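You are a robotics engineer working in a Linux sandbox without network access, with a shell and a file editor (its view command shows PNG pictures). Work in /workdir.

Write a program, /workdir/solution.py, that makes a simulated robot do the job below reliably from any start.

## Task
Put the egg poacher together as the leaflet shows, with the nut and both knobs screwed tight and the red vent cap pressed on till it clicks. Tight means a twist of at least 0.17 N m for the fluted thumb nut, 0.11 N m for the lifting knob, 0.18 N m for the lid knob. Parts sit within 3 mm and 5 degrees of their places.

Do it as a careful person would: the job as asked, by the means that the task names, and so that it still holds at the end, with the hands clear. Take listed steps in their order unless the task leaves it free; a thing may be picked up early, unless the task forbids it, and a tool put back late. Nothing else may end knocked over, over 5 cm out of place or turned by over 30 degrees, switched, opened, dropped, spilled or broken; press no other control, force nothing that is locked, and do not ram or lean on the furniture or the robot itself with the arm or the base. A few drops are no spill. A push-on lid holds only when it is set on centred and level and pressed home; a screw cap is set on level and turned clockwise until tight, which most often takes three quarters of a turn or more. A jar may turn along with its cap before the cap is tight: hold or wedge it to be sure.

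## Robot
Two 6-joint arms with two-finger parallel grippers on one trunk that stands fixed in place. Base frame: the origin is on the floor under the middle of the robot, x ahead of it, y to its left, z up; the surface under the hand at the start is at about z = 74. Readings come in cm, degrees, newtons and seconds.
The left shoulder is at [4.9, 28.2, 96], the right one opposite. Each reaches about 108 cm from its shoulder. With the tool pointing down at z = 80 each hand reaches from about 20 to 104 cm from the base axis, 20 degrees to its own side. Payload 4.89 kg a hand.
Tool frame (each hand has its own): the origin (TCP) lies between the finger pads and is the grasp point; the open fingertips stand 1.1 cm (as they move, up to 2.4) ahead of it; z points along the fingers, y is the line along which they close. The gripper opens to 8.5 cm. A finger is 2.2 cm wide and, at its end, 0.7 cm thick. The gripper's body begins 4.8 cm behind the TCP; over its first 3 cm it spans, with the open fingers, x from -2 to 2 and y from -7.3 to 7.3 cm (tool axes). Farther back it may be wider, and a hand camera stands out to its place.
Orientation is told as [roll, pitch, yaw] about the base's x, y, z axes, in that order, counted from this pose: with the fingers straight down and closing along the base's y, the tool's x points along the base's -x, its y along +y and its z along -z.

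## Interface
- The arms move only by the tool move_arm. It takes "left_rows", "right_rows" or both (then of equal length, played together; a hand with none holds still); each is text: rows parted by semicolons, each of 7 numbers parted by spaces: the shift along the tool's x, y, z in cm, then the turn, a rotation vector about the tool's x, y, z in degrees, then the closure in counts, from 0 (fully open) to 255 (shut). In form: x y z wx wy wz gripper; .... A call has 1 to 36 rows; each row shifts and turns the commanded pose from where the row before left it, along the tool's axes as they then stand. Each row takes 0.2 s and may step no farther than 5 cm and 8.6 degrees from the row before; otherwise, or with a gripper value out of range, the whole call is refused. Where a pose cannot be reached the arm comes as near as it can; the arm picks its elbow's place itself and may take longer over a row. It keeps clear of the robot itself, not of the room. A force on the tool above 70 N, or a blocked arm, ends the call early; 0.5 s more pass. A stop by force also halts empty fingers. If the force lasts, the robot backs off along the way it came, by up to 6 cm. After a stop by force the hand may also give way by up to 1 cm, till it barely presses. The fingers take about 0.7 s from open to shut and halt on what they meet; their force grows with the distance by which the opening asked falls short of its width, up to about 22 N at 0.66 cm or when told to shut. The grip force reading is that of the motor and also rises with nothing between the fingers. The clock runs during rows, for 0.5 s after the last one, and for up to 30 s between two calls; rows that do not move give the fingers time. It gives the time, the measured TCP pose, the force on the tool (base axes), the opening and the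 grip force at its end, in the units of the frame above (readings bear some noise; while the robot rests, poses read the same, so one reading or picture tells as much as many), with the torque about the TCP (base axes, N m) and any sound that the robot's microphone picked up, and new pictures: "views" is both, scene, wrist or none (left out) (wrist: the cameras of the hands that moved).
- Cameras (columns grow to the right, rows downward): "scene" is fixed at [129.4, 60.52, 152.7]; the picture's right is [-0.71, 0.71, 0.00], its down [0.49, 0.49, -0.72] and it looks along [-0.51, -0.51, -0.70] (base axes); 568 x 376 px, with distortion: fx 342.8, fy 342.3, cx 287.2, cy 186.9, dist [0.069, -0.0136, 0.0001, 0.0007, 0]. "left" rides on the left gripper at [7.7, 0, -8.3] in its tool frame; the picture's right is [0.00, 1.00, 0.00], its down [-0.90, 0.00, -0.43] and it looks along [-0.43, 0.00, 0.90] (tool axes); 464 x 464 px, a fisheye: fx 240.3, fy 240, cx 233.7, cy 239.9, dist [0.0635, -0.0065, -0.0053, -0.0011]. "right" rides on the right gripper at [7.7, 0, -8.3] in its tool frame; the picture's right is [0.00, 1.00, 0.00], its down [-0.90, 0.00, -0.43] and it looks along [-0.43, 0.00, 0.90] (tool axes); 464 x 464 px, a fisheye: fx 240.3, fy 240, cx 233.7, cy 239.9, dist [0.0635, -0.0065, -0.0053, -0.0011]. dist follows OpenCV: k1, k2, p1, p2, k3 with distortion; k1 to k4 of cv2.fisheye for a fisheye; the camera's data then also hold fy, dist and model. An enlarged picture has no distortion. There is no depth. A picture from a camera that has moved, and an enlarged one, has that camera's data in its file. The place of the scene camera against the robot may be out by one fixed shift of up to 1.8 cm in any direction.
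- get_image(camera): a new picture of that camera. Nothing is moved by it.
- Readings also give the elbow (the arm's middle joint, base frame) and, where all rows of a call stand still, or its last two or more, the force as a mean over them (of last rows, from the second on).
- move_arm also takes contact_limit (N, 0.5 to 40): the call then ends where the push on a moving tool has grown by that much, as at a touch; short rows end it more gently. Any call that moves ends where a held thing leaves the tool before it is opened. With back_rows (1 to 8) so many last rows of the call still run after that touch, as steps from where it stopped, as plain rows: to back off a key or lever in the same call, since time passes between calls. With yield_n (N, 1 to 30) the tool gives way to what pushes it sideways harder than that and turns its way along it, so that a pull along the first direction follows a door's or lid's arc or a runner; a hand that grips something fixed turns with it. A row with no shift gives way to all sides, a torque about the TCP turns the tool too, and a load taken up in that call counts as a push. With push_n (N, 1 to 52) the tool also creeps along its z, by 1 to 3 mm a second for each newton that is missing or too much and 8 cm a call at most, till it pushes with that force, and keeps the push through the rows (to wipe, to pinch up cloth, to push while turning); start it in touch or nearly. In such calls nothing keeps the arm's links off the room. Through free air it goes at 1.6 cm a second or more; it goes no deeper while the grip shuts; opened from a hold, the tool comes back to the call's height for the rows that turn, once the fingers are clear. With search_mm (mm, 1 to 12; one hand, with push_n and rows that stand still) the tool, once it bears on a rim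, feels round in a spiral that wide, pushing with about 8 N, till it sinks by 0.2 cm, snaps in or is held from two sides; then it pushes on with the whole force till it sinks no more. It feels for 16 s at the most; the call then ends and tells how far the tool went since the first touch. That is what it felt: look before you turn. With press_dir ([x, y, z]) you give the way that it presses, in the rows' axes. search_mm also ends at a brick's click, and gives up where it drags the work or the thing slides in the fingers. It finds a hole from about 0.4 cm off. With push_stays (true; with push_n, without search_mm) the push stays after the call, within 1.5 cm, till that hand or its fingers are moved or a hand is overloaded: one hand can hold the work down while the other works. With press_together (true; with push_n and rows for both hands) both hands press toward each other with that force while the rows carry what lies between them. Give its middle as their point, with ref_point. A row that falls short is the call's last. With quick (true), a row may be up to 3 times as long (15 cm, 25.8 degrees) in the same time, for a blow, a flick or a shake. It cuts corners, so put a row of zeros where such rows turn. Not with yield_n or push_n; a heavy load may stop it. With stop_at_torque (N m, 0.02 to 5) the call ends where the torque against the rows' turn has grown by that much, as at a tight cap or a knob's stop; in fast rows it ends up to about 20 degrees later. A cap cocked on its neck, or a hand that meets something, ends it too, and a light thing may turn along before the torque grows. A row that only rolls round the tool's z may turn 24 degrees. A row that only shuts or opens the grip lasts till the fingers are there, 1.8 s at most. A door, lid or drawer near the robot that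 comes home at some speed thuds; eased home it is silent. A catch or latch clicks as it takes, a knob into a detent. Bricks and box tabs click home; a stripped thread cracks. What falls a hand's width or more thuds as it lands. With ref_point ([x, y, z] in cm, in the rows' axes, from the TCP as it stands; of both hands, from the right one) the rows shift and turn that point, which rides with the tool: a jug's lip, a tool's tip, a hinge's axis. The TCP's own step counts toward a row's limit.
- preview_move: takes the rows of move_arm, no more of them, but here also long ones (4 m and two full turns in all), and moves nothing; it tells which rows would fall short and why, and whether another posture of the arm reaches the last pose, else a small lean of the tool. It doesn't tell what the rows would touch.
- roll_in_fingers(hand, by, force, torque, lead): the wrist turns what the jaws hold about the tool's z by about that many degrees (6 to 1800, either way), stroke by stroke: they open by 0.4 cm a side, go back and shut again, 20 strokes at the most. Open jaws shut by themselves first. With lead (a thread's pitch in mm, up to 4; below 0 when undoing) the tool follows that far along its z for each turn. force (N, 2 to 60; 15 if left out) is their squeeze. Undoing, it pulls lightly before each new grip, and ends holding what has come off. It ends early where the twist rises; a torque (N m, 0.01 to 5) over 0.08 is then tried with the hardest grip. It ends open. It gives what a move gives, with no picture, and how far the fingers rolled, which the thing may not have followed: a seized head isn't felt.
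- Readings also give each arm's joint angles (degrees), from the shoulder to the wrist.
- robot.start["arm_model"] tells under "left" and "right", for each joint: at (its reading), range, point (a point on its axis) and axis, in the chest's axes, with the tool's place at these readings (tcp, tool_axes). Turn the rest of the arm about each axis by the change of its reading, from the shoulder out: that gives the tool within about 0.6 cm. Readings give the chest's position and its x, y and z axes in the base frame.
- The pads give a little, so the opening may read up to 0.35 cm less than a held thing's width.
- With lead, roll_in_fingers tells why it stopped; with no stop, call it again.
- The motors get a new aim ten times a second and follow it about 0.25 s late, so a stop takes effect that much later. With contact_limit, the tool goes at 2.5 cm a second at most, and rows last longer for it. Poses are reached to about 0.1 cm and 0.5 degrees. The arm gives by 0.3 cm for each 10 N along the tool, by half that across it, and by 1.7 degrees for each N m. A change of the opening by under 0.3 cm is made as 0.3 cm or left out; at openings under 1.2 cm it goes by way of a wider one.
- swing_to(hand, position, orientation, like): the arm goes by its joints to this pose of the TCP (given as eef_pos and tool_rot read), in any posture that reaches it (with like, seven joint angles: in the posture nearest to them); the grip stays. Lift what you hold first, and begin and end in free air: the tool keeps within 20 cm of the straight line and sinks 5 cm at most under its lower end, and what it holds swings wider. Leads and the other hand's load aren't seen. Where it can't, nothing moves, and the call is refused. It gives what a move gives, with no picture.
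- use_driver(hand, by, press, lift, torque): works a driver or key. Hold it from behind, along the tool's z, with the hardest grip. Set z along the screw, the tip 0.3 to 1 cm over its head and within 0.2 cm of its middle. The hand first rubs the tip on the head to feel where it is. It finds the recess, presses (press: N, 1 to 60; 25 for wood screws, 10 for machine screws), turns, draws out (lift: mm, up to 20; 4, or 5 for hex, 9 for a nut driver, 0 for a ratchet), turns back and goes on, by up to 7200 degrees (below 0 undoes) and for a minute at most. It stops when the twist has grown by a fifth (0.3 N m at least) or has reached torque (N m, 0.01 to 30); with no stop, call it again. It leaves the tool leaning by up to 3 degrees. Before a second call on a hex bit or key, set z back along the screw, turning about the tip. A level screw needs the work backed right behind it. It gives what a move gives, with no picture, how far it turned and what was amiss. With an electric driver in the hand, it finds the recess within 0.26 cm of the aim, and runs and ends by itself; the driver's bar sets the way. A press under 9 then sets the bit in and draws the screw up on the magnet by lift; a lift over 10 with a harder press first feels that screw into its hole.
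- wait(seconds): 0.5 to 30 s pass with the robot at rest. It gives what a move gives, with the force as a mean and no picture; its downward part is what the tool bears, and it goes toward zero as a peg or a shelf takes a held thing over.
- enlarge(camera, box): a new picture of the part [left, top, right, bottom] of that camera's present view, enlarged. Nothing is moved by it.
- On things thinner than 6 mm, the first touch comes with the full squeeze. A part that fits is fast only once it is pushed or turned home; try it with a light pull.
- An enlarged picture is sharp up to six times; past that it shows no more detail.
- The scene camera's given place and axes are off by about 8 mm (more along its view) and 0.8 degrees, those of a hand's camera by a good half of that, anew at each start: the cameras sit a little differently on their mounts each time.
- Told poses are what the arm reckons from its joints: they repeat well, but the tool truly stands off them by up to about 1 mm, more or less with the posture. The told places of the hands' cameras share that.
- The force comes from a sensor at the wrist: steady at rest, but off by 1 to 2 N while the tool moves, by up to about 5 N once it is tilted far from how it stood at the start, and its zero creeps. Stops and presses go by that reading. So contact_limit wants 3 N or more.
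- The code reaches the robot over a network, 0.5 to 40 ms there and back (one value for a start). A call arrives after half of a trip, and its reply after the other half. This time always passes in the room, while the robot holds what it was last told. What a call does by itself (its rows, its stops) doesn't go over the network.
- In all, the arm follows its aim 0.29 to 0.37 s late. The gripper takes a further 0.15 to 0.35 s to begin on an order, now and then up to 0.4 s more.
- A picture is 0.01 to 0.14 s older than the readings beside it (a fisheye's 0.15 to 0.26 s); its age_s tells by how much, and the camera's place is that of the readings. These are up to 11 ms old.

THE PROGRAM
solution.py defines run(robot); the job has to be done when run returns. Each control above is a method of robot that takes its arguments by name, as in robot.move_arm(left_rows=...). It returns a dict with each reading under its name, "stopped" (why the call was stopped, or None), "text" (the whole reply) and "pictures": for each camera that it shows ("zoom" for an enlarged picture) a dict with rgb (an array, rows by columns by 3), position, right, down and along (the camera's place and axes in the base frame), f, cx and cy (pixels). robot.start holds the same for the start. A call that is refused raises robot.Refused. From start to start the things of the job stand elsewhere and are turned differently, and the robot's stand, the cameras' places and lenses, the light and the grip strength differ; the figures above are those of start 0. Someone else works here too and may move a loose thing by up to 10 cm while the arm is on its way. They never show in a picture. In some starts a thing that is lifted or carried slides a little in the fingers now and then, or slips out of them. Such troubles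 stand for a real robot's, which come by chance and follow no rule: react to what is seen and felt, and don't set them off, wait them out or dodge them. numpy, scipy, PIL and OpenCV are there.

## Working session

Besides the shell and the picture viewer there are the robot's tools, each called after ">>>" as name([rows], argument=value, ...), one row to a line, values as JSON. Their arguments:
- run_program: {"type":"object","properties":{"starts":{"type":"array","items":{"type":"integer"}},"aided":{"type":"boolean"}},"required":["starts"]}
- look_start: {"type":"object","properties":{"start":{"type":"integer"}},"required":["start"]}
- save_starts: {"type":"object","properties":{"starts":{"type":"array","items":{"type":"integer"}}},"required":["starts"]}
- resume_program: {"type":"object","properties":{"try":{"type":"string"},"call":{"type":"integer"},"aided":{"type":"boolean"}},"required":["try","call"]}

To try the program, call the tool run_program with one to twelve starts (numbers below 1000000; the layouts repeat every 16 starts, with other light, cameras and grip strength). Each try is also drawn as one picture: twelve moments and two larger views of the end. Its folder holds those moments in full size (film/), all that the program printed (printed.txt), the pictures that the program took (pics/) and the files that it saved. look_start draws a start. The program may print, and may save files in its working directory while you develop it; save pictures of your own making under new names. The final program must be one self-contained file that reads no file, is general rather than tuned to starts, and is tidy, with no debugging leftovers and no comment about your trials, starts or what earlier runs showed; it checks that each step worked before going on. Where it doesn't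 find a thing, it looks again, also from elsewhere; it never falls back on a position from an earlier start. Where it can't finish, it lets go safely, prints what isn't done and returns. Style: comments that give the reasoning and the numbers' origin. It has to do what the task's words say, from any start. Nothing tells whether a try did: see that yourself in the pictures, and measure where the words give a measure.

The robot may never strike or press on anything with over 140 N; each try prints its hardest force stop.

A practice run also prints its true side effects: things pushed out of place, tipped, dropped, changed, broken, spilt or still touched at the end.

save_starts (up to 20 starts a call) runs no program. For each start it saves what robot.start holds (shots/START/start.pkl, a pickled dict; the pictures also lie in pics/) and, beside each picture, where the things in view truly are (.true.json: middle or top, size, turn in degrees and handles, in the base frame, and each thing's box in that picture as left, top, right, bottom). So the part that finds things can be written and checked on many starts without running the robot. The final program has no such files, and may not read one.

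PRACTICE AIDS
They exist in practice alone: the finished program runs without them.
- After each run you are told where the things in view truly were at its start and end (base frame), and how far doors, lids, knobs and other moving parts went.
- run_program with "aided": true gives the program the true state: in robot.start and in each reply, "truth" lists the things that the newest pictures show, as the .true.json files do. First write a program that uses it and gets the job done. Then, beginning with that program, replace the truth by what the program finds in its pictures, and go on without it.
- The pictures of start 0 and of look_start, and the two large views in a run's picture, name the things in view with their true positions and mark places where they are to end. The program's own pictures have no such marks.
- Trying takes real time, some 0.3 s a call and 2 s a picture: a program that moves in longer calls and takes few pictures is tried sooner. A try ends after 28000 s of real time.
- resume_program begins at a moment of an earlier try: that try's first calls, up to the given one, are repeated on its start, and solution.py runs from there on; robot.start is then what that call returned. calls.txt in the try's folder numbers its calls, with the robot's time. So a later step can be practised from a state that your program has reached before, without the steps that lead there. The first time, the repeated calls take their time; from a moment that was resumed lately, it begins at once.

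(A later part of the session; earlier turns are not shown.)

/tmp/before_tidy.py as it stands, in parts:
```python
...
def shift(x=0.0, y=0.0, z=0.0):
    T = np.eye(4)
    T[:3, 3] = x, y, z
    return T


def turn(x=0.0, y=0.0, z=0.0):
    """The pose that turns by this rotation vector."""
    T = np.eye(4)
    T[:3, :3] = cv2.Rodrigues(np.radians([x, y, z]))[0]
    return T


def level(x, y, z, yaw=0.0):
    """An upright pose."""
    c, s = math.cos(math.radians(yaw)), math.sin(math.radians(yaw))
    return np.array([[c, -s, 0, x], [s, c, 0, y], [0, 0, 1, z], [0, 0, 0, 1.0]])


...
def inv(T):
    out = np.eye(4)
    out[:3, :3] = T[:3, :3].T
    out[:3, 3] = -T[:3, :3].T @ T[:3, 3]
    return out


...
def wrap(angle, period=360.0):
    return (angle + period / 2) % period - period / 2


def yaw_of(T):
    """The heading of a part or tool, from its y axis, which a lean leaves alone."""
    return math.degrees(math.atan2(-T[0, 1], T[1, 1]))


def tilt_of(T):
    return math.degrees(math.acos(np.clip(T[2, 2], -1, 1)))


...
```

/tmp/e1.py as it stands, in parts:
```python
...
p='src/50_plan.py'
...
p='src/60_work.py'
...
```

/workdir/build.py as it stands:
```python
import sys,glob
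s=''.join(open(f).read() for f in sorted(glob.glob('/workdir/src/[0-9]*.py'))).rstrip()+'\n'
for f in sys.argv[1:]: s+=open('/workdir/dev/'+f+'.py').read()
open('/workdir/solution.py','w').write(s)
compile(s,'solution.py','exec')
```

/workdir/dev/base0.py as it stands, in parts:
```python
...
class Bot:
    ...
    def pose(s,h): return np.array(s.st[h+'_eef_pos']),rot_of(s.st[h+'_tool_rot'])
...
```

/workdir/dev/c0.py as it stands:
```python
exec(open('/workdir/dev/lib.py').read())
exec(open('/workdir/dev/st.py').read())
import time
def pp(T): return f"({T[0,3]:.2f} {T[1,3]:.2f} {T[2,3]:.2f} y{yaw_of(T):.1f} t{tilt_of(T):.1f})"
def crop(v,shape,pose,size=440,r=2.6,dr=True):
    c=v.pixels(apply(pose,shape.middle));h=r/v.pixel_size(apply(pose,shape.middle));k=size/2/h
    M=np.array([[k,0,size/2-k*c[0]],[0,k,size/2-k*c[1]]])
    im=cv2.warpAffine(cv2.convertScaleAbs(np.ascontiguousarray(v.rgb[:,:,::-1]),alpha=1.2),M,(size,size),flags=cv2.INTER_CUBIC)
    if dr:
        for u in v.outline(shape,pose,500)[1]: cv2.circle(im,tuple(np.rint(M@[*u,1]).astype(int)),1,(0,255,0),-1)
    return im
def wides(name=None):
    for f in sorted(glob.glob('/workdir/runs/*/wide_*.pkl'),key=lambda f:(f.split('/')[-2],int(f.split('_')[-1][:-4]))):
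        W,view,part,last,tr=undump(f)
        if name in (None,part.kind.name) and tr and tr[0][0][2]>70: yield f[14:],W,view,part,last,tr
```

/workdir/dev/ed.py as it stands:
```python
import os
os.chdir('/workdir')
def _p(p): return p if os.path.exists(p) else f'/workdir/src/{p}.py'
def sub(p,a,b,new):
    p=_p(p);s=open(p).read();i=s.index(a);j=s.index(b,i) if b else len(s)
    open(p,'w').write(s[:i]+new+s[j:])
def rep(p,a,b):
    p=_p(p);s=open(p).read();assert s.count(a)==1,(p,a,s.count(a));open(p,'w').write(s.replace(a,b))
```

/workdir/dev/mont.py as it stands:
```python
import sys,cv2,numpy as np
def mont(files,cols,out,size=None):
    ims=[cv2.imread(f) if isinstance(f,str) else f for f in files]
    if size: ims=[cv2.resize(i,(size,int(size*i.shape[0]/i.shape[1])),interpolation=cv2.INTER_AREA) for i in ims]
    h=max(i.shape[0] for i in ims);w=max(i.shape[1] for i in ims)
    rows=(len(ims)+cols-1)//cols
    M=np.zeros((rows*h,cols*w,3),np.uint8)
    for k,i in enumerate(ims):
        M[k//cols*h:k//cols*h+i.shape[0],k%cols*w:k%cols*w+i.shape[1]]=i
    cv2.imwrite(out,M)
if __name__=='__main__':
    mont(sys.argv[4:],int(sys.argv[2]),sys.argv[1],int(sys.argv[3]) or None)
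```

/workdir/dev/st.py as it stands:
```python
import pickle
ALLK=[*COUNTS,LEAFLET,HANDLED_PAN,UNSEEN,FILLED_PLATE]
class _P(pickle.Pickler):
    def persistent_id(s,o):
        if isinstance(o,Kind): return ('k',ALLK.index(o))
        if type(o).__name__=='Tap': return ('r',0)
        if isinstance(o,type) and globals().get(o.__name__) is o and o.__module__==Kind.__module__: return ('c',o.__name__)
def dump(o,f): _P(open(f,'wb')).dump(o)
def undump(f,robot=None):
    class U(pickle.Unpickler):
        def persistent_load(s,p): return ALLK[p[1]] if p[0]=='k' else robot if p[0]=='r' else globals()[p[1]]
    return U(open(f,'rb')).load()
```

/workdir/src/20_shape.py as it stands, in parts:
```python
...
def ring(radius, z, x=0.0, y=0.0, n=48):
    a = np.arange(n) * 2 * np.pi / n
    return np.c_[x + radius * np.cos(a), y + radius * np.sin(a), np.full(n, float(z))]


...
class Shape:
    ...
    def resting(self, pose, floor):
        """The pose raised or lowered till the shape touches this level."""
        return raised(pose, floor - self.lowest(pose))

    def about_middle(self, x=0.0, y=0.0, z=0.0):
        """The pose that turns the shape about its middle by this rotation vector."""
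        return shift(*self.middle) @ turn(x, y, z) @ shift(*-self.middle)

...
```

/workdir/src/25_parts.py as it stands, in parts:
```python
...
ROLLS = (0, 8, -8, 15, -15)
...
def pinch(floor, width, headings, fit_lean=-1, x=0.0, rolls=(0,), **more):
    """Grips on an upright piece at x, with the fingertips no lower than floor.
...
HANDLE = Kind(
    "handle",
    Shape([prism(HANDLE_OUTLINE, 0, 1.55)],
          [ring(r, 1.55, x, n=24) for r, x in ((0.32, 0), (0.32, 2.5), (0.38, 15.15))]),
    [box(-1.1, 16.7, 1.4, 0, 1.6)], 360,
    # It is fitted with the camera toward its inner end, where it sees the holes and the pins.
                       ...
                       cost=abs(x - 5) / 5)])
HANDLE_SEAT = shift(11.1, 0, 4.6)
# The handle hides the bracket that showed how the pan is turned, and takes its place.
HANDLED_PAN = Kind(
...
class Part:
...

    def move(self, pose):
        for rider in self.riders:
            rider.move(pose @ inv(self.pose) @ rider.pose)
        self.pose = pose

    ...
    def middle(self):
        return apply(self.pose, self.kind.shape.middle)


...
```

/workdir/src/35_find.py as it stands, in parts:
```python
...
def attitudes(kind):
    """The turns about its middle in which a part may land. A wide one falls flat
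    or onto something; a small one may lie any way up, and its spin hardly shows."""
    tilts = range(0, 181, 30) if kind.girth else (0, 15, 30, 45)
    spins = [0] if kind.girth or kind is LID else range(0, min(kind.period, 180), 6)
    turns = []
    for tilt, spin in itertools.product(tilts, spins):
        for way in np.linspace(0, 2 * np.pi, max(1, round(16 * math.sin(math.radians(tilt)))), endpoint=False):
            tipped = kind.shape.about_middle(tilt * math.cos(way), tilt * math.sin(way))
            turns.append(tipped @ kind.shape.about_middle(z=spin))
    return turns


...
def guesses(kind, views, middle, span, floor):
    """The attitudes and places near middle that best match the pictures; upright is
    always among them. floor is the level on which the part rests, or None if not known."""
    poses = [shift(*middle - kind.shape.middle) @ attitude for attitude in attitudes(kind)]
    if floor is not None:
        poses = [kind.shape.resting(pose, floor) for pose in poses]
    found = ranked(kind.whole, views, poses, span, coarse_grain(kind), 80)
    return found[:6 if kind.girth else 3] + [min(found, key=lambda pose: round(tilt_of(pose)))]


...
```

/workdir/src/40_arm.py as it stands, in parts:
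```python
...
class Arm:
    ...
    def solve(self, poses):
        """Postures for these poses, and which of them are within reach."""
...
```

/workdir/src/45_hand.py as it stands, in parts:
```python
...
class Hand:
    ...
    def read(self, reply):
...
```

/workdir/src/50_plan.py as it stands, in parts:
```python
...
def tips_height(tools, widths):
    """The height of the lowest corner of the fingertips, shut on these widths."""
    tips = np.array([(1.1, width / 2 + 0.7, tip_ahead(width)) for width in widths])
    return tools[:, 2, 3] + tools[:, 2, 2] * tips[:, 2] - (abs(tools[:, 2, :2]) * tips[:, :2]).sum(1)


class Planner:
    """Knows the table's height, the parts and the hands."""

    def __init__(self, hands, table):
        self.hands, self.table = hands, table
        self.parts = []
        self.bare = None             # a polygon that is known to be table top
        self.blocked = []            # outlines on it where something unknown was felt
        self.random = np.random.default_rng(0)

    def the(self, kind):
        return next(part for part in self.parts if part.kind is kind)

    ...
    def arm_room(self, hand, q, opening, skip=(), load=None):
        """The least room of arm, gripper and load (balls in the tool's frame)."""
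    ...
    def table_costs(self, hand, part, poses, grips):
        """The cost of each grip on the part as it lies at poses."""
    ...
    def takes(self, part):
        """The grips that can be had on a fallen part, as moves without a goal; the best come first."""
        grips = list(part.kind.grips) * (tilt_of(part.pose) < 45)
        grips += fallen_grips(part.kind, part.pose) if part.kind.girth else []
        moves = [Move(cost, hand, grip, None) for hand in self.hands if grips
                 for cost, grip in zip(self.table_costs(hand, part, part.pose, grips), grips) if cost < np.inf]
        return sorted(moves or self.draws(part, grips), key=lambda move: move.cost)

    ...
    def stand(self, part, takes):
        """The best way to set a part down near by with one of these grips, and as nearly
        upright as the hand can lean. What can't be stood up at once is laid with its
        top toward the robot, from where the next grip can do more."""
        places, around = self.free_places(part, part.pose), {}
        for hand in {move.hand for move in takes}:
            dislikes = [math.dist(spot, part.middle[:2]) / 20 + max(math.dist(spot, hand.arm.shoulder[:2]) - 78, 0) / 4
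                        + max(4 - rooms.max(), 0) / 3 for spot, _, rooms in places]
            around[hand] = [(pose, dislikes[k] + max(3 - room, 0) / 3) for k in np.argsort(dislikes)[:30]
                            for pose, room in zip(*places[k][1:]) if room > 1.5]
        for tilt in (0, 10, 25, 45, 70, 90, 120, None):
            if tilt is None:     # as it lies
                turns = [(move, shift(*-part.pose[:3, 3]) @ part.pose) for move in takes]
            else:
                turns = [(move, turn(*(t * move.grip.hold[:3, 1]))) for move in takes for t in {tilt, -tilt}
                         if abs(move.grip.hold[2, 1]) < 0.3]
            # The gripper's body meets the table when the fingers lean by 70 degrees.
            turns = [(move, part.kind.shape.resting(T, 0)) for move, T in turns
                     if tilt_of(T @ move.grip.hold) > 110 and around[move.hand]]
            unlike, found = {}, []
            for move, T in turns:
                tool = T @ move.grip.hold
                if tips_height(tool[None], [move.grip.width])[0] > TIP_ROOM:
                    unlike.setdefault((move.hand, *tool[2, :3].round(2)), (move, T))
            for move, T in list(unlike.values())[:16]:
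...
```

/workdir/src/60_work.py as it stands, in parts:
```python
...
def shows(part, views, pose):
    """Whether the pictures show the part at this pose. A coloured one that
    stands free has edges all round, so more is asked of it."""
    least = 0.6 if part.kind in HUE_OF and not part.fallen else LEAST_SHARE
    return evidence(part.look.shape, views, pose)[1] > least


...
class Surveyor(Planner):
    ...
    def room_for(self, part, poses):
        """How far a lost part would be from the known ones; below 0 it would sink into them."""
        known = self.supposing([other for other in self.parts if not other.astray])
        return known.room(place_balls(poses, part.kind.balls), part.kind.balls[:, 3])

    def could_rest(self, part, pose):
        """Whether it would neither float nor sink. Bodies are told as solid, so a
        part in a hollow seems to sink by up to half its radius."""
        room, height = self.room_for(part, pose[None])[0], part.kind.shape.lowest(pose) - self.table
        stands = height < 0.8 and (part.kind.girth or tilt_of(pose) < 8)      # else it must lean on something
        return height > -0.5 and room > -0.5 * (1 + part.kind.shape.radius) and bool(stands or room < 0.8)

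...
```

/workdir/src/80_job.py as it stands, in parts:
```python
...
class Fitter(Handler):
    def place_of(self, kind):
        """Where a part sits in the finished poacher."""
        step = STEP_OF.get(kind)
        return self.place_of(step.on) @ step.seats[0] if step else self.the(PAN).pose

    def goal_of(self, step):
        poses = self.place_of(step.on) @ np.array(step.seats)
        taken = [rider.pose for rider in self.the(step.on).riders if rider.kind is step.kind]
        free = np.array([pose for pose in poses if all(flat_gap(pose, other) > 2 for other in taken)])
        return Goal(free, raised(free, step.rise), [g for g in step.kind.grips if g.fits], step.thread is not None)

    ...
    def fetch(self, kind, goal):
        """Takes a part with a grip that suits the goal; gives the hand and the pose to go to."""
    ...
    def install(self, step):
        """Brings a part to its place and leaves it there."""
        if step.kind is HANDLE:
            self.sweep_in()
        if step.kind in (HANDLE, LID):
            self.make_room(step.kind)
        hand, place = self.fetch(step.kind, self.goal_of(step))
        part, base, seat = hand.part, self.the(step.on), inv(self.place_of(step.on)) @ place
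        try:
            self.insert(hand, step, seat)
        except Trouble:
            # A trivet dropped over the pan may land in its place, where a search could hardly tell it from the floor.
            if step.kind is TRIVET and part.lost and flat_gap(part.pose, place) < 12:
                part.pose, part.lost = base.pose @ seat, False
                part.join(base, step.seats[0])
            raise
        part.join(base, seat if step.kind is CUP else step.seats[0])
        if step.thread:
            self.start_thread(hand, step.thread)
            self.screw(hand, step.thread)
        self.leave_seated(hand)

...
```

```bash
cd /workdir; cat > /tmp/e.py <<'EOF'
exec(open('/workdir/dev/ed.py').read())
rep('25_parts','''          [ring(r, 1.55, x, n=24) for r, x in ((0.32, 0), (0.32, 2.5), (0.38, 15.15))]),''',
'''          [ring(r, z, x, n=24) for r, x in ((0.32, 0), (0.32, 2.5), (0.38, 15.15)) for z in (0, 1.55)]),''')
rep('25_parts','''HANDLE_SEAT = shift(11.1, 0, 4.6)
''','''# Fallen on its narrow side, it is taken by the upper centimetre of its faces.
EDGEWISE_GRIPS = [grip._replace(hold=shift(z=1.55 / 2) @ turn(x=side) @ grip.hold) for side in (90, -90)
                  for x in (3, 5.5, 8, 10.5, 13) for grip in pinch(0.2, 1.55, (0, 180), x=x, play=1, cost=abs(x - 8) / 5)]
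HANDLE_SEAT = shift(11.1, 0, 4.6)
''')
rep('25_parts','''    def move(self, pose):
        for rider in self.riders:
''','''    def recount_turn(self, place):
        """Of the poses in which it looks alike, takes the one that is turned most like place."""
        angle = yaw_of(place) - yaw_of(self.pose)
        periods = turn(z=angle - wrap(angle, self.kind.period))
        self.pose = self.pose @ periods
        for rider in self.riders:
            rider.seat = inv(periods) @ rider.seat

    def move(self, pose):
        for rider in self.riders:
''')
rep('35_find','''    """The turns about its middle in which a part may land. A wide one falls flat
    or onto something; a small one may lie any way up, and its spin hardly shows."""''',
'''    """The turns about its middle in which a part may land. A wide one falls flat or onto something,
    the handle also on its side; a small one may lie any way up, and its spin hardly shows."""''')
rep('35_find','''    turns = []
    for tilt, spin in''','''    turns = [kind.shape.about_middle(z=spin) @ kind.shape.about_middle(x=90) for spin in spins if kind is HANDLE]
    for tilt, spin in''')
rep('35_find','''    """The attitudes and places near middle that best match the pictures; upright is
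    always among them. floor is the level on which the part rests, or None if not known."""''',
'''    """The attitudes and places near middle that best match the pictures; upright and the handle's
    side are always among them. floor is the level on which the part rests, or None if not known."""''')
rep('35_find','''    return found[:6 if kind.girth else 3] + [min(found, key=lambda pose: round(tilt_of(pose)))]''',
'''    steady = [next(pose for pose in found if abs(tilt_of(pose) - tilt) < 1) for tilt in [0] + [90] * (kind is HANDLE)]
    return found[:6 if kind.girth else 3] + steady''')
rep('50_plan','''        grips = list(part.kind.grips) * (tilt_of(part.pose) < 45)
''','''        grips = list(part.kind.grips) if tilt_of(part.pose) < 45 else EDGEWISE_GRIPS * (part.kind is HANDLE)
''')
rep('50_plan','''        top toward the robot, from where the next grip can do more."""''','''        top toward the robot, from where the next grip can do more. The handle is rolled
        off its side: from 58 degrees of tilt it falls flat by itself."""''')
rep('50_plan','''                turns = [(move, turn(*(t * move.grip.hold[:3, 1]))) for move in takes for t in {tilt, -tilt}
                         if abs(move.grip.hold[2, 1]) < 0.3]
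''','''                turns = [(move, turn(*(t * move.grip.hold[:3, 1])) if abs(move.grip.hold[2, 1]) < 0.3 else turn(x=t))
                         for move in takes for t in {tilt, -tilt}
                         if abs(move.grip.hold[2, 1]) < 0.3 or part.kind is HANDLE]
''')
rep('60_work','''        stands = height < 0.8 and (part.kind.girth or tilt_of(pose) < 8)      # else it must lean on something''',
'''        stands = height < 0.8 and (part.kind.girth or abs(wrap(tilt_of(pose), 90)) < 8)      # else it must lean''')
rep('80_job','''        hand, place = self.fetch(step.kind, self.goal_of(step))
        part, base, seat = hand.part, self.the(step.on), inv(self.place_of(step.on)) @ place
''','''        hand, place = self.fetch(step.kind, self.goal_of(step))
        part, base, seat = hand.part, self.the(step.on), inv(self.place_of(step.on)) @ place
        base.recount_turn(self.place_of(step.on))
''')
EOF
python3 /tmp/e.py; python3 build.py hook st tr x2; awk 'length>120' src/*.py; cat dev/resume.txt; echo 038_start73/state_85.pkl > dev/resume.txt
```

```text
                  for x in (3, 5.5, 8, 10.5, 13) for grip in pinch(0.2, 1.55, (0, 180), x=x, play=1, cost=abs(x - 8) / 5)]
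028_start61/state_103.pkl
```

```bash
cd /workdir; cat > /tmp/e.py <<'EOF'
exec(open('/workdir/dev/ed.py').read())
sub('25_parts','EDGEWISE_GRIPS = [','HANDLE_SEAT =','''EDGEWISE_GRIPS = [grip._replace(hold=shift(z=1.55 / 2) @ turn(x=side) @ grip.hold)
                  for side in (90, -90) for x in (3, 5.5, 8, 10.5, 13)
                  for grip in pinch(0.2, 1.55, (0, 180), x=x, play=1.0, cost=abs(x - 8) / 5)]
''')
EOF
python3 /tmp/e.py; python3 build.py hook st tr x2; awk 'length>120' src/*.py
```

```text
(no output)
```

>>> resume_program(try="038_start73", call=85)

```text
start 73: the program ran to its end; ended at 783 s after 213 calls; force stops 0; side effects: none; picture: runs/039_start73/film.png
truly, at the start (base frame, cm): poacher pan middle [84.0, 12.8, 77.5], turned 90.0 degrees; pan handle middle [102.1, 22.1, 74.8], turned 60.0 degrees; three-armed trivet middle [58.1, 54.6, 76.9], turned -28.0 degrees; cup plate middle [57.0, -20.8, 74.9], turned -90.0 degrees; poaching cup middle [70.3, 26.2, 76.4], turned 165.0 degrees; poaching cup middle [85.4, 31.1, 76.4], turned -93.0 degrees; poaching cup middle [98.2, 43.9, 76.4], turned 61.0 degrees; poaching cup middle [76.1, 63.3, 76.4], turned 126.0 degrees; poacher lid middle [86.8, -15.7, 77.4], turned -25.0 degrees; finger guard middle [68.8, 3.6, 74.6], turned -117.0 degrees; fluted thumb nut middle [80.3, 41.1, 75.2], turned -125.0 degrees; lifting knob middle [97.7, 55.9, 75.2], turned 124.0 degrees; lid knob middle [77.7, -36.7, 75.5], turned -59.0 degrees; vent cap middle [101.1, 7.0, 74.8], turned -66.0 degrees; leaflet middle [54.1, 14.0, 87.3], turned 90.0 degrees
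truly, at the end (base frame, cm): poacher pan middle [84.0, 12.8, 77.5], turned 90.0 degrees; pan handle middle [101.2, 17.0, 75.3], turned 36.0 degrees; three-armed trivet middle [58.1, 54.6, 76.9], turned -28.0 degrees; cup plate middle [57.0, -20.8, 74.9], turned -90.0 degrees; poaching cup middle [70.3, 26.2, 76.4], turned 165.0 degrees; poaching cup middle [85.4, 31.1, 76.4], turned -93.0 degrees; poaching cup middle [98.2, 43.9, 76.4], turned 61.0 degrees; poaching cup middle [76.1, 63.3, 76.4], turned 126.0 degrees; poacher lid middle [86.8, -15.7, 77.4], turned -25.0 degrees; finger guard middle [68.8, 3.6, 74.6], turned -117.0 degrees; fluted thumb nut middle [80.3, 41.1, 75.2], turned -125.0 degrees; lifting knob middle [97.7, 55.9, 75.2], turned 124.0 degrees; lid knob middle [77.7, -36.7, 75.5], turned -59.0 degrees; vent cap middle [101.1, 7.0, 74.8], turned -66.0 degrees
Trying again, since no way was found to move the handle.
Trying again, since no way was found to move the handle.
Trying again, since no way was found to move the handle.
Trying again, since no way was found to move the handle.
Trying again, since no way was found to move the handle.
Trying again, since no way was found to move the handle.
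Trying again, since no way was found to move the handle.
Trying again, since no way was found to move the handle.
Trying again, since no way was found to move the handle.
Trying again, since no way was found to move the handle.
Trying again, since no way was found to move the handle.
Trying again, since no way was found to move the handle.
Trying again, since no way was found to move the handle.
Trying again, since no way was found to move the handle.
Stopped the handle could not be fitted
```

```bash
cd /workdir; grep -v "^  #" runs/039_start73/log.txt | cut -c1-200 | head -50; ls runs/039_start73/*.pkl
```

```text
FIND handle
CLUES [101.6  17.3  74.8]2.5:0.60 [97.8 19.2 81.5]2.5:0.60 [86.6 20.3 74.8]2.5:0.30 [84.4 20.7 79. ]2.5:0.30 [83.6 20.8 80.5]2.5:0.30 [83.8 10.  75.2]9.0:0.20 [83.8 10.  78.8]9.0:0.20 [83.8 10.  81.8]
hint (95.32 12.98 73.97 y138.2 t90.3) 1.45 (2s)
hint (97.35 14.30 73.79 y79.3 t45.6) 0.93 (3s)
hint (83.87 12.65 79.63 y91.7 t22.9) 0.68 (3s)
hint (83.31 15.90 79.31 y86.0 t18.0) 0.81 (3s)
hint (82.92 17.76 86.08 y97.0 t63.3) 0.91 (2s)
hint (87.57 4.59 75.40 y106.5 t53.8) 0.70 (7s)
hint (87.89 4.62 75.13 y97.7 t52.1) 0.73 (10s)
hint (80.74 -4.34 77.14 y76.6 t45.5) 0.81 (9s)
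hint (94.62 13.65 76.90 y34.1 t29.1) 1.06 (8s)
EXAMINE (95.32 12.98 73.97 y138.2 t90.3)
    ev (94.36 13.00 75.04 y71.4 t89.0) 1523 0.93
    ev (94.33 13.01 75.10 y115.3 t89.9) 1607 0.95
    ev (94.30 13.35 75.47 y32.7 t23.7) -392 0.41
    ev (94.95 12.48 74.56 y35.5 t16.4) -151 0.47
    ev (94.95 12.48 74.56 y35.5 t16.4) -151 0.47
    ev (94.33 13.01 75.10 y115.3 t89.9) 1607 0.95
see examine handle (94.35 13.00 75.07 y79.4 t89.2) moved [0.01 -0.03 0.02 -0.67 0.02 -0.01] share 0.88
    ev (94.35 13.00 75.07 y79.4 t89.2) 1567 0.94
EXAMINED True (94.35 13.00 75.07 y79.4 t89.2) fallen True (17s)
FOUND (94.35 13.00 75.07 y79.4 t89.2) (67s)
TROUBLE in stand : no way was found to move the handle
FIND handle
CLUES [102.1  17.3  74.8]2.5:0.60 [88.9 19.7 74.8]2.5:0.32 [86.8 20.7 79. ]2.5:0.32 [83.8 10.  75.2]9.0:0.20 [83.8 10.  78.8]9.0:0.20 [83.8 10.  81.8]9.0:0.20 [101.1  16.9  75.2]8.0:0.20 (0s)
hint (95.09 14.92 78.45 y34.4 t33.8) 1.15 (2s)
hint (92.36 12.62 74.46 y102.6 t78.2) 0.48 (3s)
hint (90.43 14.89 79.25 y97.5 t80.4) 0.75 (3s)
hint (87.00 5.38 76.67 y94.6 t50.9) 0.59 (7s)
hint (88.46 4.38 74.41 y97.5 t53.3) 0.70 (10s)
hint (88.97 5.51 81.29 y57.7 t47.2) 0.68 (9s)
hint (95.50 14.82 77.83 y34.0 t33.7) 0.95 (8s)
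EXAMINE (95.09 14.92 78.45 y34.4 t33.8)
    ev (94.50 13.15 76.74 y36.2 t33.0) -511 0.40
    ev (94.31 13.01 75.12 y144.2 t90.2) 1473 0.85
    ev (94.79 13.65 75.48 y28.5 t27.2) -519 0.40
    ev (95.06 12.19 74.33 y34.8 t24.9) -359 0.43
    ev (94.83 12.42 74.68 y36.1 t15.5) -330 0.43
    ev (94.31 13.01 75.12 y144.2 t90.2) 1473 0.85
see examine handle (94.32 13.01 75.10 y89.6 t89.6) moved [0.01 -0.02 0.01 -0.65 -0.01 0.01] share 0.84
    ev (94.32 13.01 75.10 y89.6 t89.6) 1479 0.85
EXAMINED True (94.32 13.01 75.10 y89.6 t89.6) fallen True (16s)
FOUND (94.32 13.01 75.10 y89.6 t89.6) (62s)
TROUBLE in stand : no way was found to move the handle
FIND handle
CLUES [102.1  17.3  74.8]2.5:0.60 [88.9 19.7 74.8]2.5:0.32 [86.8 20.6 79. ]2.5:0.32 [83.8 10.  75.2]9.0:0.20 [83.8 10.  78.8]9.0:0.20 [83.8 10.  81.8]9.0:0.20 [101.1  16.9  75.2]8.0:0.20 (0s)
hint (94.84 14.70 78.41 y34.5 t33.5) 1.17 (2s)
hint (89.24 12.16 85.29 y92.7 t46.6) 0.48 (3s)
hint (90.37 15.05 79.30 y91.5 t80.4) 0.76 (3s)
hint (91.98 1.78 76.50 y144.7 t45.0) 0.46 (7s)
runs/039_start73/state_102.pkl
runs/039_start73/state_117.pkl
runs/039_start73/state_132.pkl
runs/039_start73/state_147.pkl
runs/039_start73/state_162.pkl
runs/039_start73/state_177.pkl
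runs/039_start73/state_192.pkl
runs/039_start73/state_207.pkl
runs/039_start73/state_222.pkl
runs/039_start73/state_237.pkl
runs/039_start73/state_252.pkl
runs/039_start73/state_267.pkl
runs/039_start73/state_282.pkl
runs/039_start73/state_85.pkl
```

```bash
cd /workdir; cat dev/lib.py | head -20; cat > /tmp/a.py <<'EOF'
exec(open('/workdir/dev/c0.py').read())
W=undump('/workdir/runs/039_start73/state_102.pkl');p=W.the(HANDLE);print(pp(p.pose),p.pose.round(2),p.middle)
t=W.takes(p);print(len(t))
for hand in W.hands:
    tools=np.array([p.pose@g.hold for g in EDGEWISE_GRIPS]);q,ok=hand.arm.solve(tools)
    down=tools[:,2,2]<-0.3
    print(hand.name,ok.sum(),(ok&down).sum())
    for k in np.nonzero(ok&down)[0]:
        g=EDGEWISE_GRIPS[k]
        back=tools[k]@shift(z=-5)
        print(k,g.hold[:3,3].round(1),round(180-tilt_of(tools[k])),W.arm_room(hand,q[k:k+1],g.opening,[p]).round(2),hand.arm.solve(back)[1],tips_height(tools[k:k+1],[g.width]).round(2),W.table_costs(hand,p,p.pose,[g]))
EOF
python3 /tmp/a.py | head -80
```

```text
import sys,glob,json,os
sys.path.insert(0,'/workdir/dev')
for f in sorted(glob.glob('/workdir/src/[0-8]*.py')): exec(compile(open(f).read(),f,'exec'))
from mont import mont
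from scipy.spatial import cKDTree
def load(f):
    d=json.load(open(f.replace('.png','.json')))
    d={k:(np.array(v) if isinstance(v,list) else v) for k,v in d.items()}
    d['rgb']=np.ascontiguousarray(cv2.imread(f)[:,:,::-1])
    return d
def draw(view,items,gain=1.3,col=(0,255,0),count=500):
    im=cv2.convertScaleAbs(np.ascontiguousarray(view.rgb[:,:,::-1]),alpha=gain)
    for shape,pose in items:
        p,uv,n=view.outline(shape,pose,count)
        for u in uv: 
            im[int(round(u[1])),int(round(u[0]))]=col
    return im
def fitdims(make,par,free,views,pose,sigma=ANY_HEIGHT,mount=None,reaches=(14,10,7,5,4,3,3,2.5),sp=0.3):
    par=dict(par);first=pose;p0=dict(par)
    for reach in reaches:
(94.35 13.00 75.07 y79.4 t89.2) [[ 8.100e-01 -2.000e-02  5.800e-01  9.435e+01]
 [ 5.800e-01  0.000e+00 -8.100e-01  1.300e+01]
 [ 1.000e-02  1.000e+00  1.000e-02  7.507e+01]
 [ 0.000e+00  0.000e+00  0.000e+00  1.000e+00]] [101.13006284  16.92855483  75.18238068]
0
left 47 47
183 [2.8 2.8 0.8] 13 [-3.75] True [75.29] [inf]
185 [2.6 2.9 0.8] 18 [-1.25] True [75.29] [inf]
187 [2.5 2.9 0.8] 23 [-0.1] True [75.29] [inf]
189 [2.4 2.9 0.8] 28 [-0.41] True [75.29] [inf]
191 [2.1 2.9 0.8] 33 [-0.85] True [75.29] [inf]
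193 [1.9 2.8 0.8] 38 [-1.16] True [75.29] [inf]
195 [1.6 2.7 0.8] 45 [-1.53] True [75.29] [inf]
197 [1.3 2.6 0.8] 51 [-2.91] True [75.29] [inf]
202 [2.8 2.8 0.8] 13 [-3.75] True [75.29] [inf]
204 [2.6 2.9 0.8] 18 [-1.25] True [75.29] [inf]
206 [2.5 2.9 0.8] 23 [-0.1] True [75.29] [inf]
208 [2.4 2.9 0.8] 28 [-0.41] True [75.29] [inf]
210 [2.1 2.9 0.8] 33 [-0.85] True [75.29] [inf]
212 [1.9 2.8 0.8] 38 [-1.16] True [75.29] [inf]
214 [1.6 2.7 0.8] 45 [-1.53] True [75.29] [inf]
221 [5.1 2.9 0.8] 18 [-5.47] True [75.32] [inf]
223 [5.  2.9 0.8] 23 [-2.63] True [75.32] [inf]
225 [4.9 2.9 0.8] 28 [-1.63] True [75.32] [inf]
227 [4.6 2.9 0.8] 33 [-1.17] True [75.32] [inf]
229 [4.4 2.8 0.8] 38 [-1.21] True [75.32] [inf]
231 [4.1 2.7 0.8] 45 [-2.15] True [75.32] [inf]
233 [3.8 2.6 0.8] 51 [-3.34] True [75.32] [inf]
240 [5.1 2.9 0.8] 18 [-5.47] True [75.32] [inf]
242 [5.  2.9 0.8] 23 [-2.63] True [75.32] [inf]
244 [4.9 2.9 0.8] 28 [-1.63] True [75.32] [inf]
246 [4.6 2.9 0.8] 33 [-1.17] True [75.32] [inf]
248 [4.4 2.8 0.8] 38 [-1.21] True [75.32] [inf]
250 [4.1 2.7 0.8] 45 [-2.15] True [75.32] [inf]
261 [7.4 2.9 0.8] 28 [-4.48] True [75.36] [inf]
263 [7.1 2.9 0.8] 33 [-3.39] True [75.36] [inf]
265 [6.9 2.8 0.8] 38 [-3.23] True [75.36] [inf]
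267 [6.6 2.7 0.8] 45 [-3.84] True [75.36] [inf]
269 [6.3 2.6 0.8] 51 [-5.08] True [75.36] [inf]
280 [7.4 2.9 0.8] 28 [-4.48] True [75.36] [inf]
282 [7.1 2.9 0.8] 33 [-3.39] True [75.36] [inf]
284 [6.9 2.8 0.8] 38 [-3.23] True [75.36] [inf]
286 [6.6 2.7 0.8] 45 [-3.84] True [75.36] [inf]
299 [9.6 2.9 0.8] 33 [-6.05] True [75.39] [inf]
301 [9.4 2.8 0.8] 38 [-5.56] True [75.39] [inf]
303 [9.1 2.7 0.8] 45 [-5.22] True [75.39] [inf]
305 [8.8 2.6 0.8] 51 [-5.83] True [75.39] [inf]
318 [9.6 2.9 0.8] 33 [-6.05] True [75.39] [inf]
320 [9.4 2.8 0.8] 38 [-5.56] True [75.39] [inf]
322 [9.1 2.7 0.8] 45 [-5.22] True [75.39] [inf]
339 [11.6  2.7  0.8] 45 [-6.5] True [75.43] [inf]
341 [11.3  2.6  0.8] 51 [-5.98] True [75.43] [inf]
358 [11.6  2.7  0.8] 45 [-6.5] True [75.43] [inf]
right 2 2
195 [1.6 2.7 0.8] 45 [-1.09] True [75.29] [inf]
197 [1.3 2.6 0.8] 51 [-1.46] True [75.29] [inf]
```

```bash
cd /workdir; cat > /tmp/e.py <<'EOF'
exec(open('/workdir/dev/ed.py').read())
sub('25_parts','EDGEWISE_GRIPS = [','HANDLE_SEAT =','''EDGEWISE_GRIPS = [grip._replace(hold=shift(z=1.55 / 2) @ turn(x=side) @ grip.hold)
                  for side in (90, -90) for x in (0.5, 3, 5.5, 8, 10.5, 13)
                  for grip in pinch(0.1, 1.55, (0, 180), x=x, rolls=ROLLS, play=1.2, cost=abs(x - 8) / 5)]
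''')
EOF
python3 /tmp/e.py; cat > /tmp/a.py <<'EOF'
exec(open('/workdir/dev/c0.py').read())
W=undump('/workdir/runs/039_start73/state_102.pkl');p=W.the(HANDLE)
t0=time.time();t=W.takes(p);print(len(t),time.time()-t0)
for m in t[:10]: print(m.cost,m.hand.name,m.grip.hold[:3,3].round(1),round(180-tilt_of(p.pose@m.grip.hold)),m.draw)
m=W.stand(p,t);print(m.cost,pp(m.goal),180-tilt_of(m.goal@m.grip.hold),m.grip.hold.round(2),time.time()-t0)
# random places on its side
rng=np.random.default_rng(0);n=0
for k in range(40):
    pose=HANDLE.shape.resting(level(rng.uniform(55,100),rng.uniform(-35,55),74,rng.uniform(0,360))@shift(-8)@turn(x=90),74)
    p.pose=pose;p.lost=True
    if W.room_for(p,pose[None])[0]<0.2: continue
    p.lost=False;t0=time.time();t=W.takes(p)
    try: m=W.stand(p,t);print(p.middle.round(0),len(t),round(m.cost,1),'tilt',round(tilt_of(m.goal)),'tool',round(180-tilt_of(m.goal@m.grip.hold)),round(180-tilt_of(pose@m.grip.hold)),round(time.time()-t0,1))
    except Trouble as e: print(p.middle.round(0),len(t),e)
EOF
python3 /tmp/a.py | head -80
```

```text
50 0.4432966709136963
2.0894871525796725 left [5.4 2.8 0.1] 17 [[1.0000000e+00 0.0000000e+00 0.0000000e+00 1.8369702e-16]
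 [0.0000000e+00 1.0000000e+00 0.0000000e+00 3.0000000e+00]
 [0.0000000e+00 0.0000000e+00 1.0000000e+00 0.0000000e+00]
 [0.0000000e+00 0.0000000e+00 0.0000000e+00 1.0000000e+00]]
2.351410594292577 left [3.  2.7 0.1] 16 [[1.0000000e+00 0.0000000e+00 0.0000000e+00 1.8369702e-16]
 [0.0000000e+00 1.0000000e+00 0.0000000e+00 3.0000000e+00]
 [0.0000000e+00 0.0000000e+00 1.0000000e+00 0.0000000e+00]
 [0.0000000e+00 0.0000000e+00 0.0000000e+00 1.0000000e+00]]
2.367575210239039 left [5.4 2.8 0.1] 17 [[1.0000000e+00 0.0000000e+00 0.0000000e+00 1.8369702e-16]
 [0.0000000e+00 1.0000000e+00 0.0000000e+00 3.0000000e+00]
 [0.0000000e+00 0.0000000e+00 1.0000000e+00 0.0000000e+00]
 [0.0000000e+00 0.0000000e+00 0.0000000e+00 1.0000000e+00]]
2.431838753793507 left [2.8 2.8 0.4] 15 [[1.0000000e+00 0.0000000e+00 0.0000000e+00 1.8369702e-16]
 [0.0000000e+00 1.0000000e+00 0.0000000e+00 3.0000000e+00]
 [0.0000000e+00 0.0000000e+00 1.0000000e+00 0.0000000e+00]
 [0.0000000e+00 0.0000000e+00 0.0000000e+00 1.0000000e+00]]
2.4534302379599624 left [2.7 2.8 0.4] 20 [[1.         0.         0.         1.5       ]
 [0.         1.         0.         2.59807621]
 [0.         0.         1.         0.        ]
 [0.         0.         0.         1.        ]]
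2.5061079760287415 left [5.3 2.8 0.1] 20 [[1.0000000e+00 0.0000000e+00 0.0000000e+00 1.8369702e-16]
 [0.0000000e+00 1.0000000e+00 0.0000000e+00 3.0000000e+00]
 [0.0000000e+00 0.0000000e+00 1.0000000e+00 0.0000000e+00]
 [0.0000000e+00 0.0000000e+00 0.0000000e+00 1.0000000e+00]]
2.5289570518914237 left [5.2 2.9 0.1] 24 [[1.         0.         0.         1.5       ]
 [0.         1.         0.         2.59807621]
 [0.         0.         1.         0.        ]
 [0.         0.         0.         1.        ]]
2.59207034112137 left [2.9 2.8 0.1] 17 [[1.0000000e+00 0.0000000e+00 0.0000000e+00 1.8369702e-16]
 [0.0000000e+00 1.0000000e+00 0.0000000e+00 3.0000000e+00]
 [0.0000000e+00 0.0000000e+00 1.0000000e+00 0.0000000e+00]
 [0.0000000e+00 0.0000000e+00 0.0000000e+00 1.0000000e+00]]
2.592503386415288 left [2.9 2.8 0.1] 17 [[1.         0.         0.         1.5       ]
 [0.         1.         0.         2.59807621]
 [0.         0.         1.         0.        ]
 [0.         0.         0.         1.        ]]
2.604420693359453 left [3.  2.7 0.1] 16 [[1.0000000e+00 0.0000000e+00 0.0000000e+00 1.8369702e-16]
 [0.0000000e+00 1.0000000e+00 0.0000000e+00 3.0000000e+00]
 [0.0000000e+00 0.0000000e+00 1.0000000e+00 0.0000000e+00]
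 [0.0000000e+00 0.0000000e+00 0.0000000e+00 1.0000000e+00]]
6.153582403082865 (76.32 52.87 74.98 y-10.6 t45.0) 60.24723605518612 [[-0.99  0.03  0.1   5.39]
 [-0.1  -0.26 -0.96  2.77]
 [-0.   -0.97  0.26  0.14]
 [ 0.    0.    0.    1.  ]] 0.9358606338500977
[97. 38. 75.] 228 3.9 tilt 25 tool 57 8 0.6
[63. 43. 75.] 400 2.2 tilt 25 tool 57 8 0.8
[82. -1. 75.] 128 6.8 tilt 25 tool 57 8 0.7
[99. 27. 75.] 193 3.8 tilt 25 tool 57 10 0.7
[66. 43. 75.] 379 2.3 tilt 25 tool 57 8 0.9
[75. 52. 75.] 781 1.8 tilt 25 tool 57 8 0.9
[97.  7. 75.] 20 9.1 tilt 25 tool 56 40 0.3
[97. 51. 75.] 292 3.5 tilt 25 tool 58 14 0.7
[93. 53. 75.] 569 2.5 tilt 25 tool 57 8 0.8
[92. 48. 75.] 566 0.6 tilt 45 tool 45 0 1.0
[58. 40. 75.] 308 4.9 tilt 25 tool 60 28 0.9
```

```bash
cd /workdir; cat > /tmp/e.py <<'EOF'
exec(open('/workdir/dev/ed.py').read())
rep('50_plan','''        top toward the robot, from where the next grip can do more. The handle is rolled
        off its side: from 58 degrees of tilt it falls flat by itself."""''','''        top toward the robot, from where the next grip can do more."""''')
sub('50_plan','''                turns = [(move, turn(*(t * move.grip.hold[:3, 1])) if''','''            # The gripper's body meets the table''',
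'''                turns = [(move, T) for move in takes for T in tiltings(part.kind, move.grip, tilt)]
''')
rep('50_plan','''class Planner:
''','''def tiltings(kind, grip, tilt):
    """The turns from upright that give a held part this tilt. A pinched part is turned about the line
    between the pads. The handle, held by its faces, can only be rolled half way off its side, before
    a finger meets the table; but from 58 degrees of tilt it falls flat by itself."""
    closing = grip.hold[:3, 1]
    if abs(closing[2]) < 0.3:
        return [turn(*(t * closing)) for t in {tilt, -tilt}]
    askew = math.degrees(math.atan(closing[1] / closing[2]))
    return [turn(x=t + askew) for t in (tilt, -tilt) if kind is HANDLE and tilt >= 45]


class Planner:
''')
EOF
python3 /tmp/e.py; sed -i 's/^for m in t\[:10\].*//' /tmp/a.py; python3 /tmp/a.py; python3 build.py hook st tr x2; awk 'length>120' src/*.py; echo 039_start73/state_102.pkl > dev/resume.txt; sed -n 1,200p runs/039_start73/calls.txt | sed -n 98,106p | cut -c1-120
```

```text
50 0.43460726737976074
5.569580146193561 (69.40 49.78 75.20 y-70.6 t59.9) 45.447825864025305 [[-0.99  0.03  0.1   5.39]
 [-0.1  -0.26 -0.96  2.77]
 [-0.   -0.97  0.26  0.14]
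 [ 0.    0.    0.    1.  ]] 1.1075773239135742
[97. 38. 75.] 228 1.8 tilt 45 tool 45 0 0.8
[63. 43. 75.] 400 0.1 tilt 45 tool 45 0 1.0
[82. -1. 75.] 128 5.7 tilt 45 tool 45 6 0.7
[99. 27. 75.] 193 3.3 tilt 37 tool 45 10 0.9
[66. 43. 75.] 379 0.0 tilt 45 tool 45 0 1.1
[75. 52. 75.] 781 0.0 tilt 45 tool 45 0 1.1
[97.  7. 75.] 20 8.7 tilt 31 tool 47 26 0.4
[97. 51. 75.] 292 1.6 tilt 45 tool 45 0 0.8
[93. 53. 75.] 569 0.6 tilt 45 tool 45 0 1.0
[92. 48. 75.] 566 0.6 tilt 45 tool 45 0 1.0
[58. 40. 75.] 308 2.0 tilt 45 tool 45 6 1.1
98 168.6 s enlarge
99 171.5 s move_arm
100 171.5 s enlarge
101 175.0 s move_arm
102 175.0 s enlarge
103 186.0 s move_arm
104 186.0 s get_image
105 186.2 s enlarge
106 187.7 s enlarge
```

>>> resume_program(try="039_start73", call=102)

```text
start 73: the program ran to its end; ended at 1611 s after 569 calls; force stops 0; side effects: none; picture: runs/040_start73/film.png
truly, at the start (base frame, cm): poacher pan middle [84.0, 12.8, 77.5], turned 90.0 degrees; pan handle middle [102.1, 22.1, 74.8], turned 60.0 degrees; three-armed trivet middle [58.1, 54.6, 76.9], turned -28.0 degrees; cup plate middle [57.0, -20.8, 74.9], turned -90.0 degrees; poaching cup middle [70.3, 26.2, 76.4], turned 165.0 degrees; poaching cup middle [85.4, 31.1, 76.4], turned -93.0 degrees; poaching cup middle [98.2, 43.9, 76.4], turned 61.0 degrees; poaching cup middle [76.1, 63.3, 76.4], turned 126.0 degrees; poacher lid middle [86.8, -15.7, 77.4], turned -25.0 degrees; finger guard middle [68.8, 3.6, 74.6], turned -117.0 degrees; fluted thumb nut middle [80.3, 41.1, 75.2], turned -125.0 degrees; lifting knob middle [97.7, 55.9, 75.2], turned 124.0 degrees; lid knob middle [77.7, -36.7, 75.5], turned -59.0 degrees; vent cap middle [101.1, 7.0, 74.8], turned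 -66.0 degrees; leaflet middle [54.1, 14.0, 87.3], turned 90.0 degrees
truly, at the end (base frame, cm): poacher pan middle [84.0, 12.8, 77.5], turned 90.0 degrees; pan handle middle [84.0, 28.8, 79.4], turned 90.0 degrees; three-armed trivet middle [58.1, 54.6, 76.9], turned -28.0 degrees; cup plate middle [57.0, -20.8, 74.9], turned -90.0 degrees; poaching cup middle [70.3, 26.2, 76.4], turned 165.0 degrees; poaching cup middle [83.9, 54.5, 76.4], turned -89.0 degrees; poaching cup middle [98.2, 43.9, 76.4], turned 61.0 degrees; poaching cup middle [76.1, 63.3, 76.4], turned 126.0 degrees; poacher lid middle [86.8, -15.7, 77.4], turned -25.0 degrees; finger guard middle [68.8, 3.6, 74.6], turned -117.0 degrees; fluted thumb nut middle [84.0, 23.6, 81.4], turned 78.0 degrees; lifting knob middle [97.7, 55.9, 75.2], turned 124.0 degrees; lid knob middle [77.7, -36.7, 75.5], turned -59.0 degrees; vent cap middle [98.9, 2.6, 74.8], turned -66.0 degrees
Trying again, since the handle was not gripped.
Trying again, since the handle has slipped out of the fingers.
Trying again, since the handle has slipped out of the fingers.
Trying again, since the handle was not gripped.
Trying again, since the handle was not gripped.
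Trying again, since the handle is not where it was.
Trying again, since the handle was not gripped.
Trying again, since the handle was not gripped.
assembled
```

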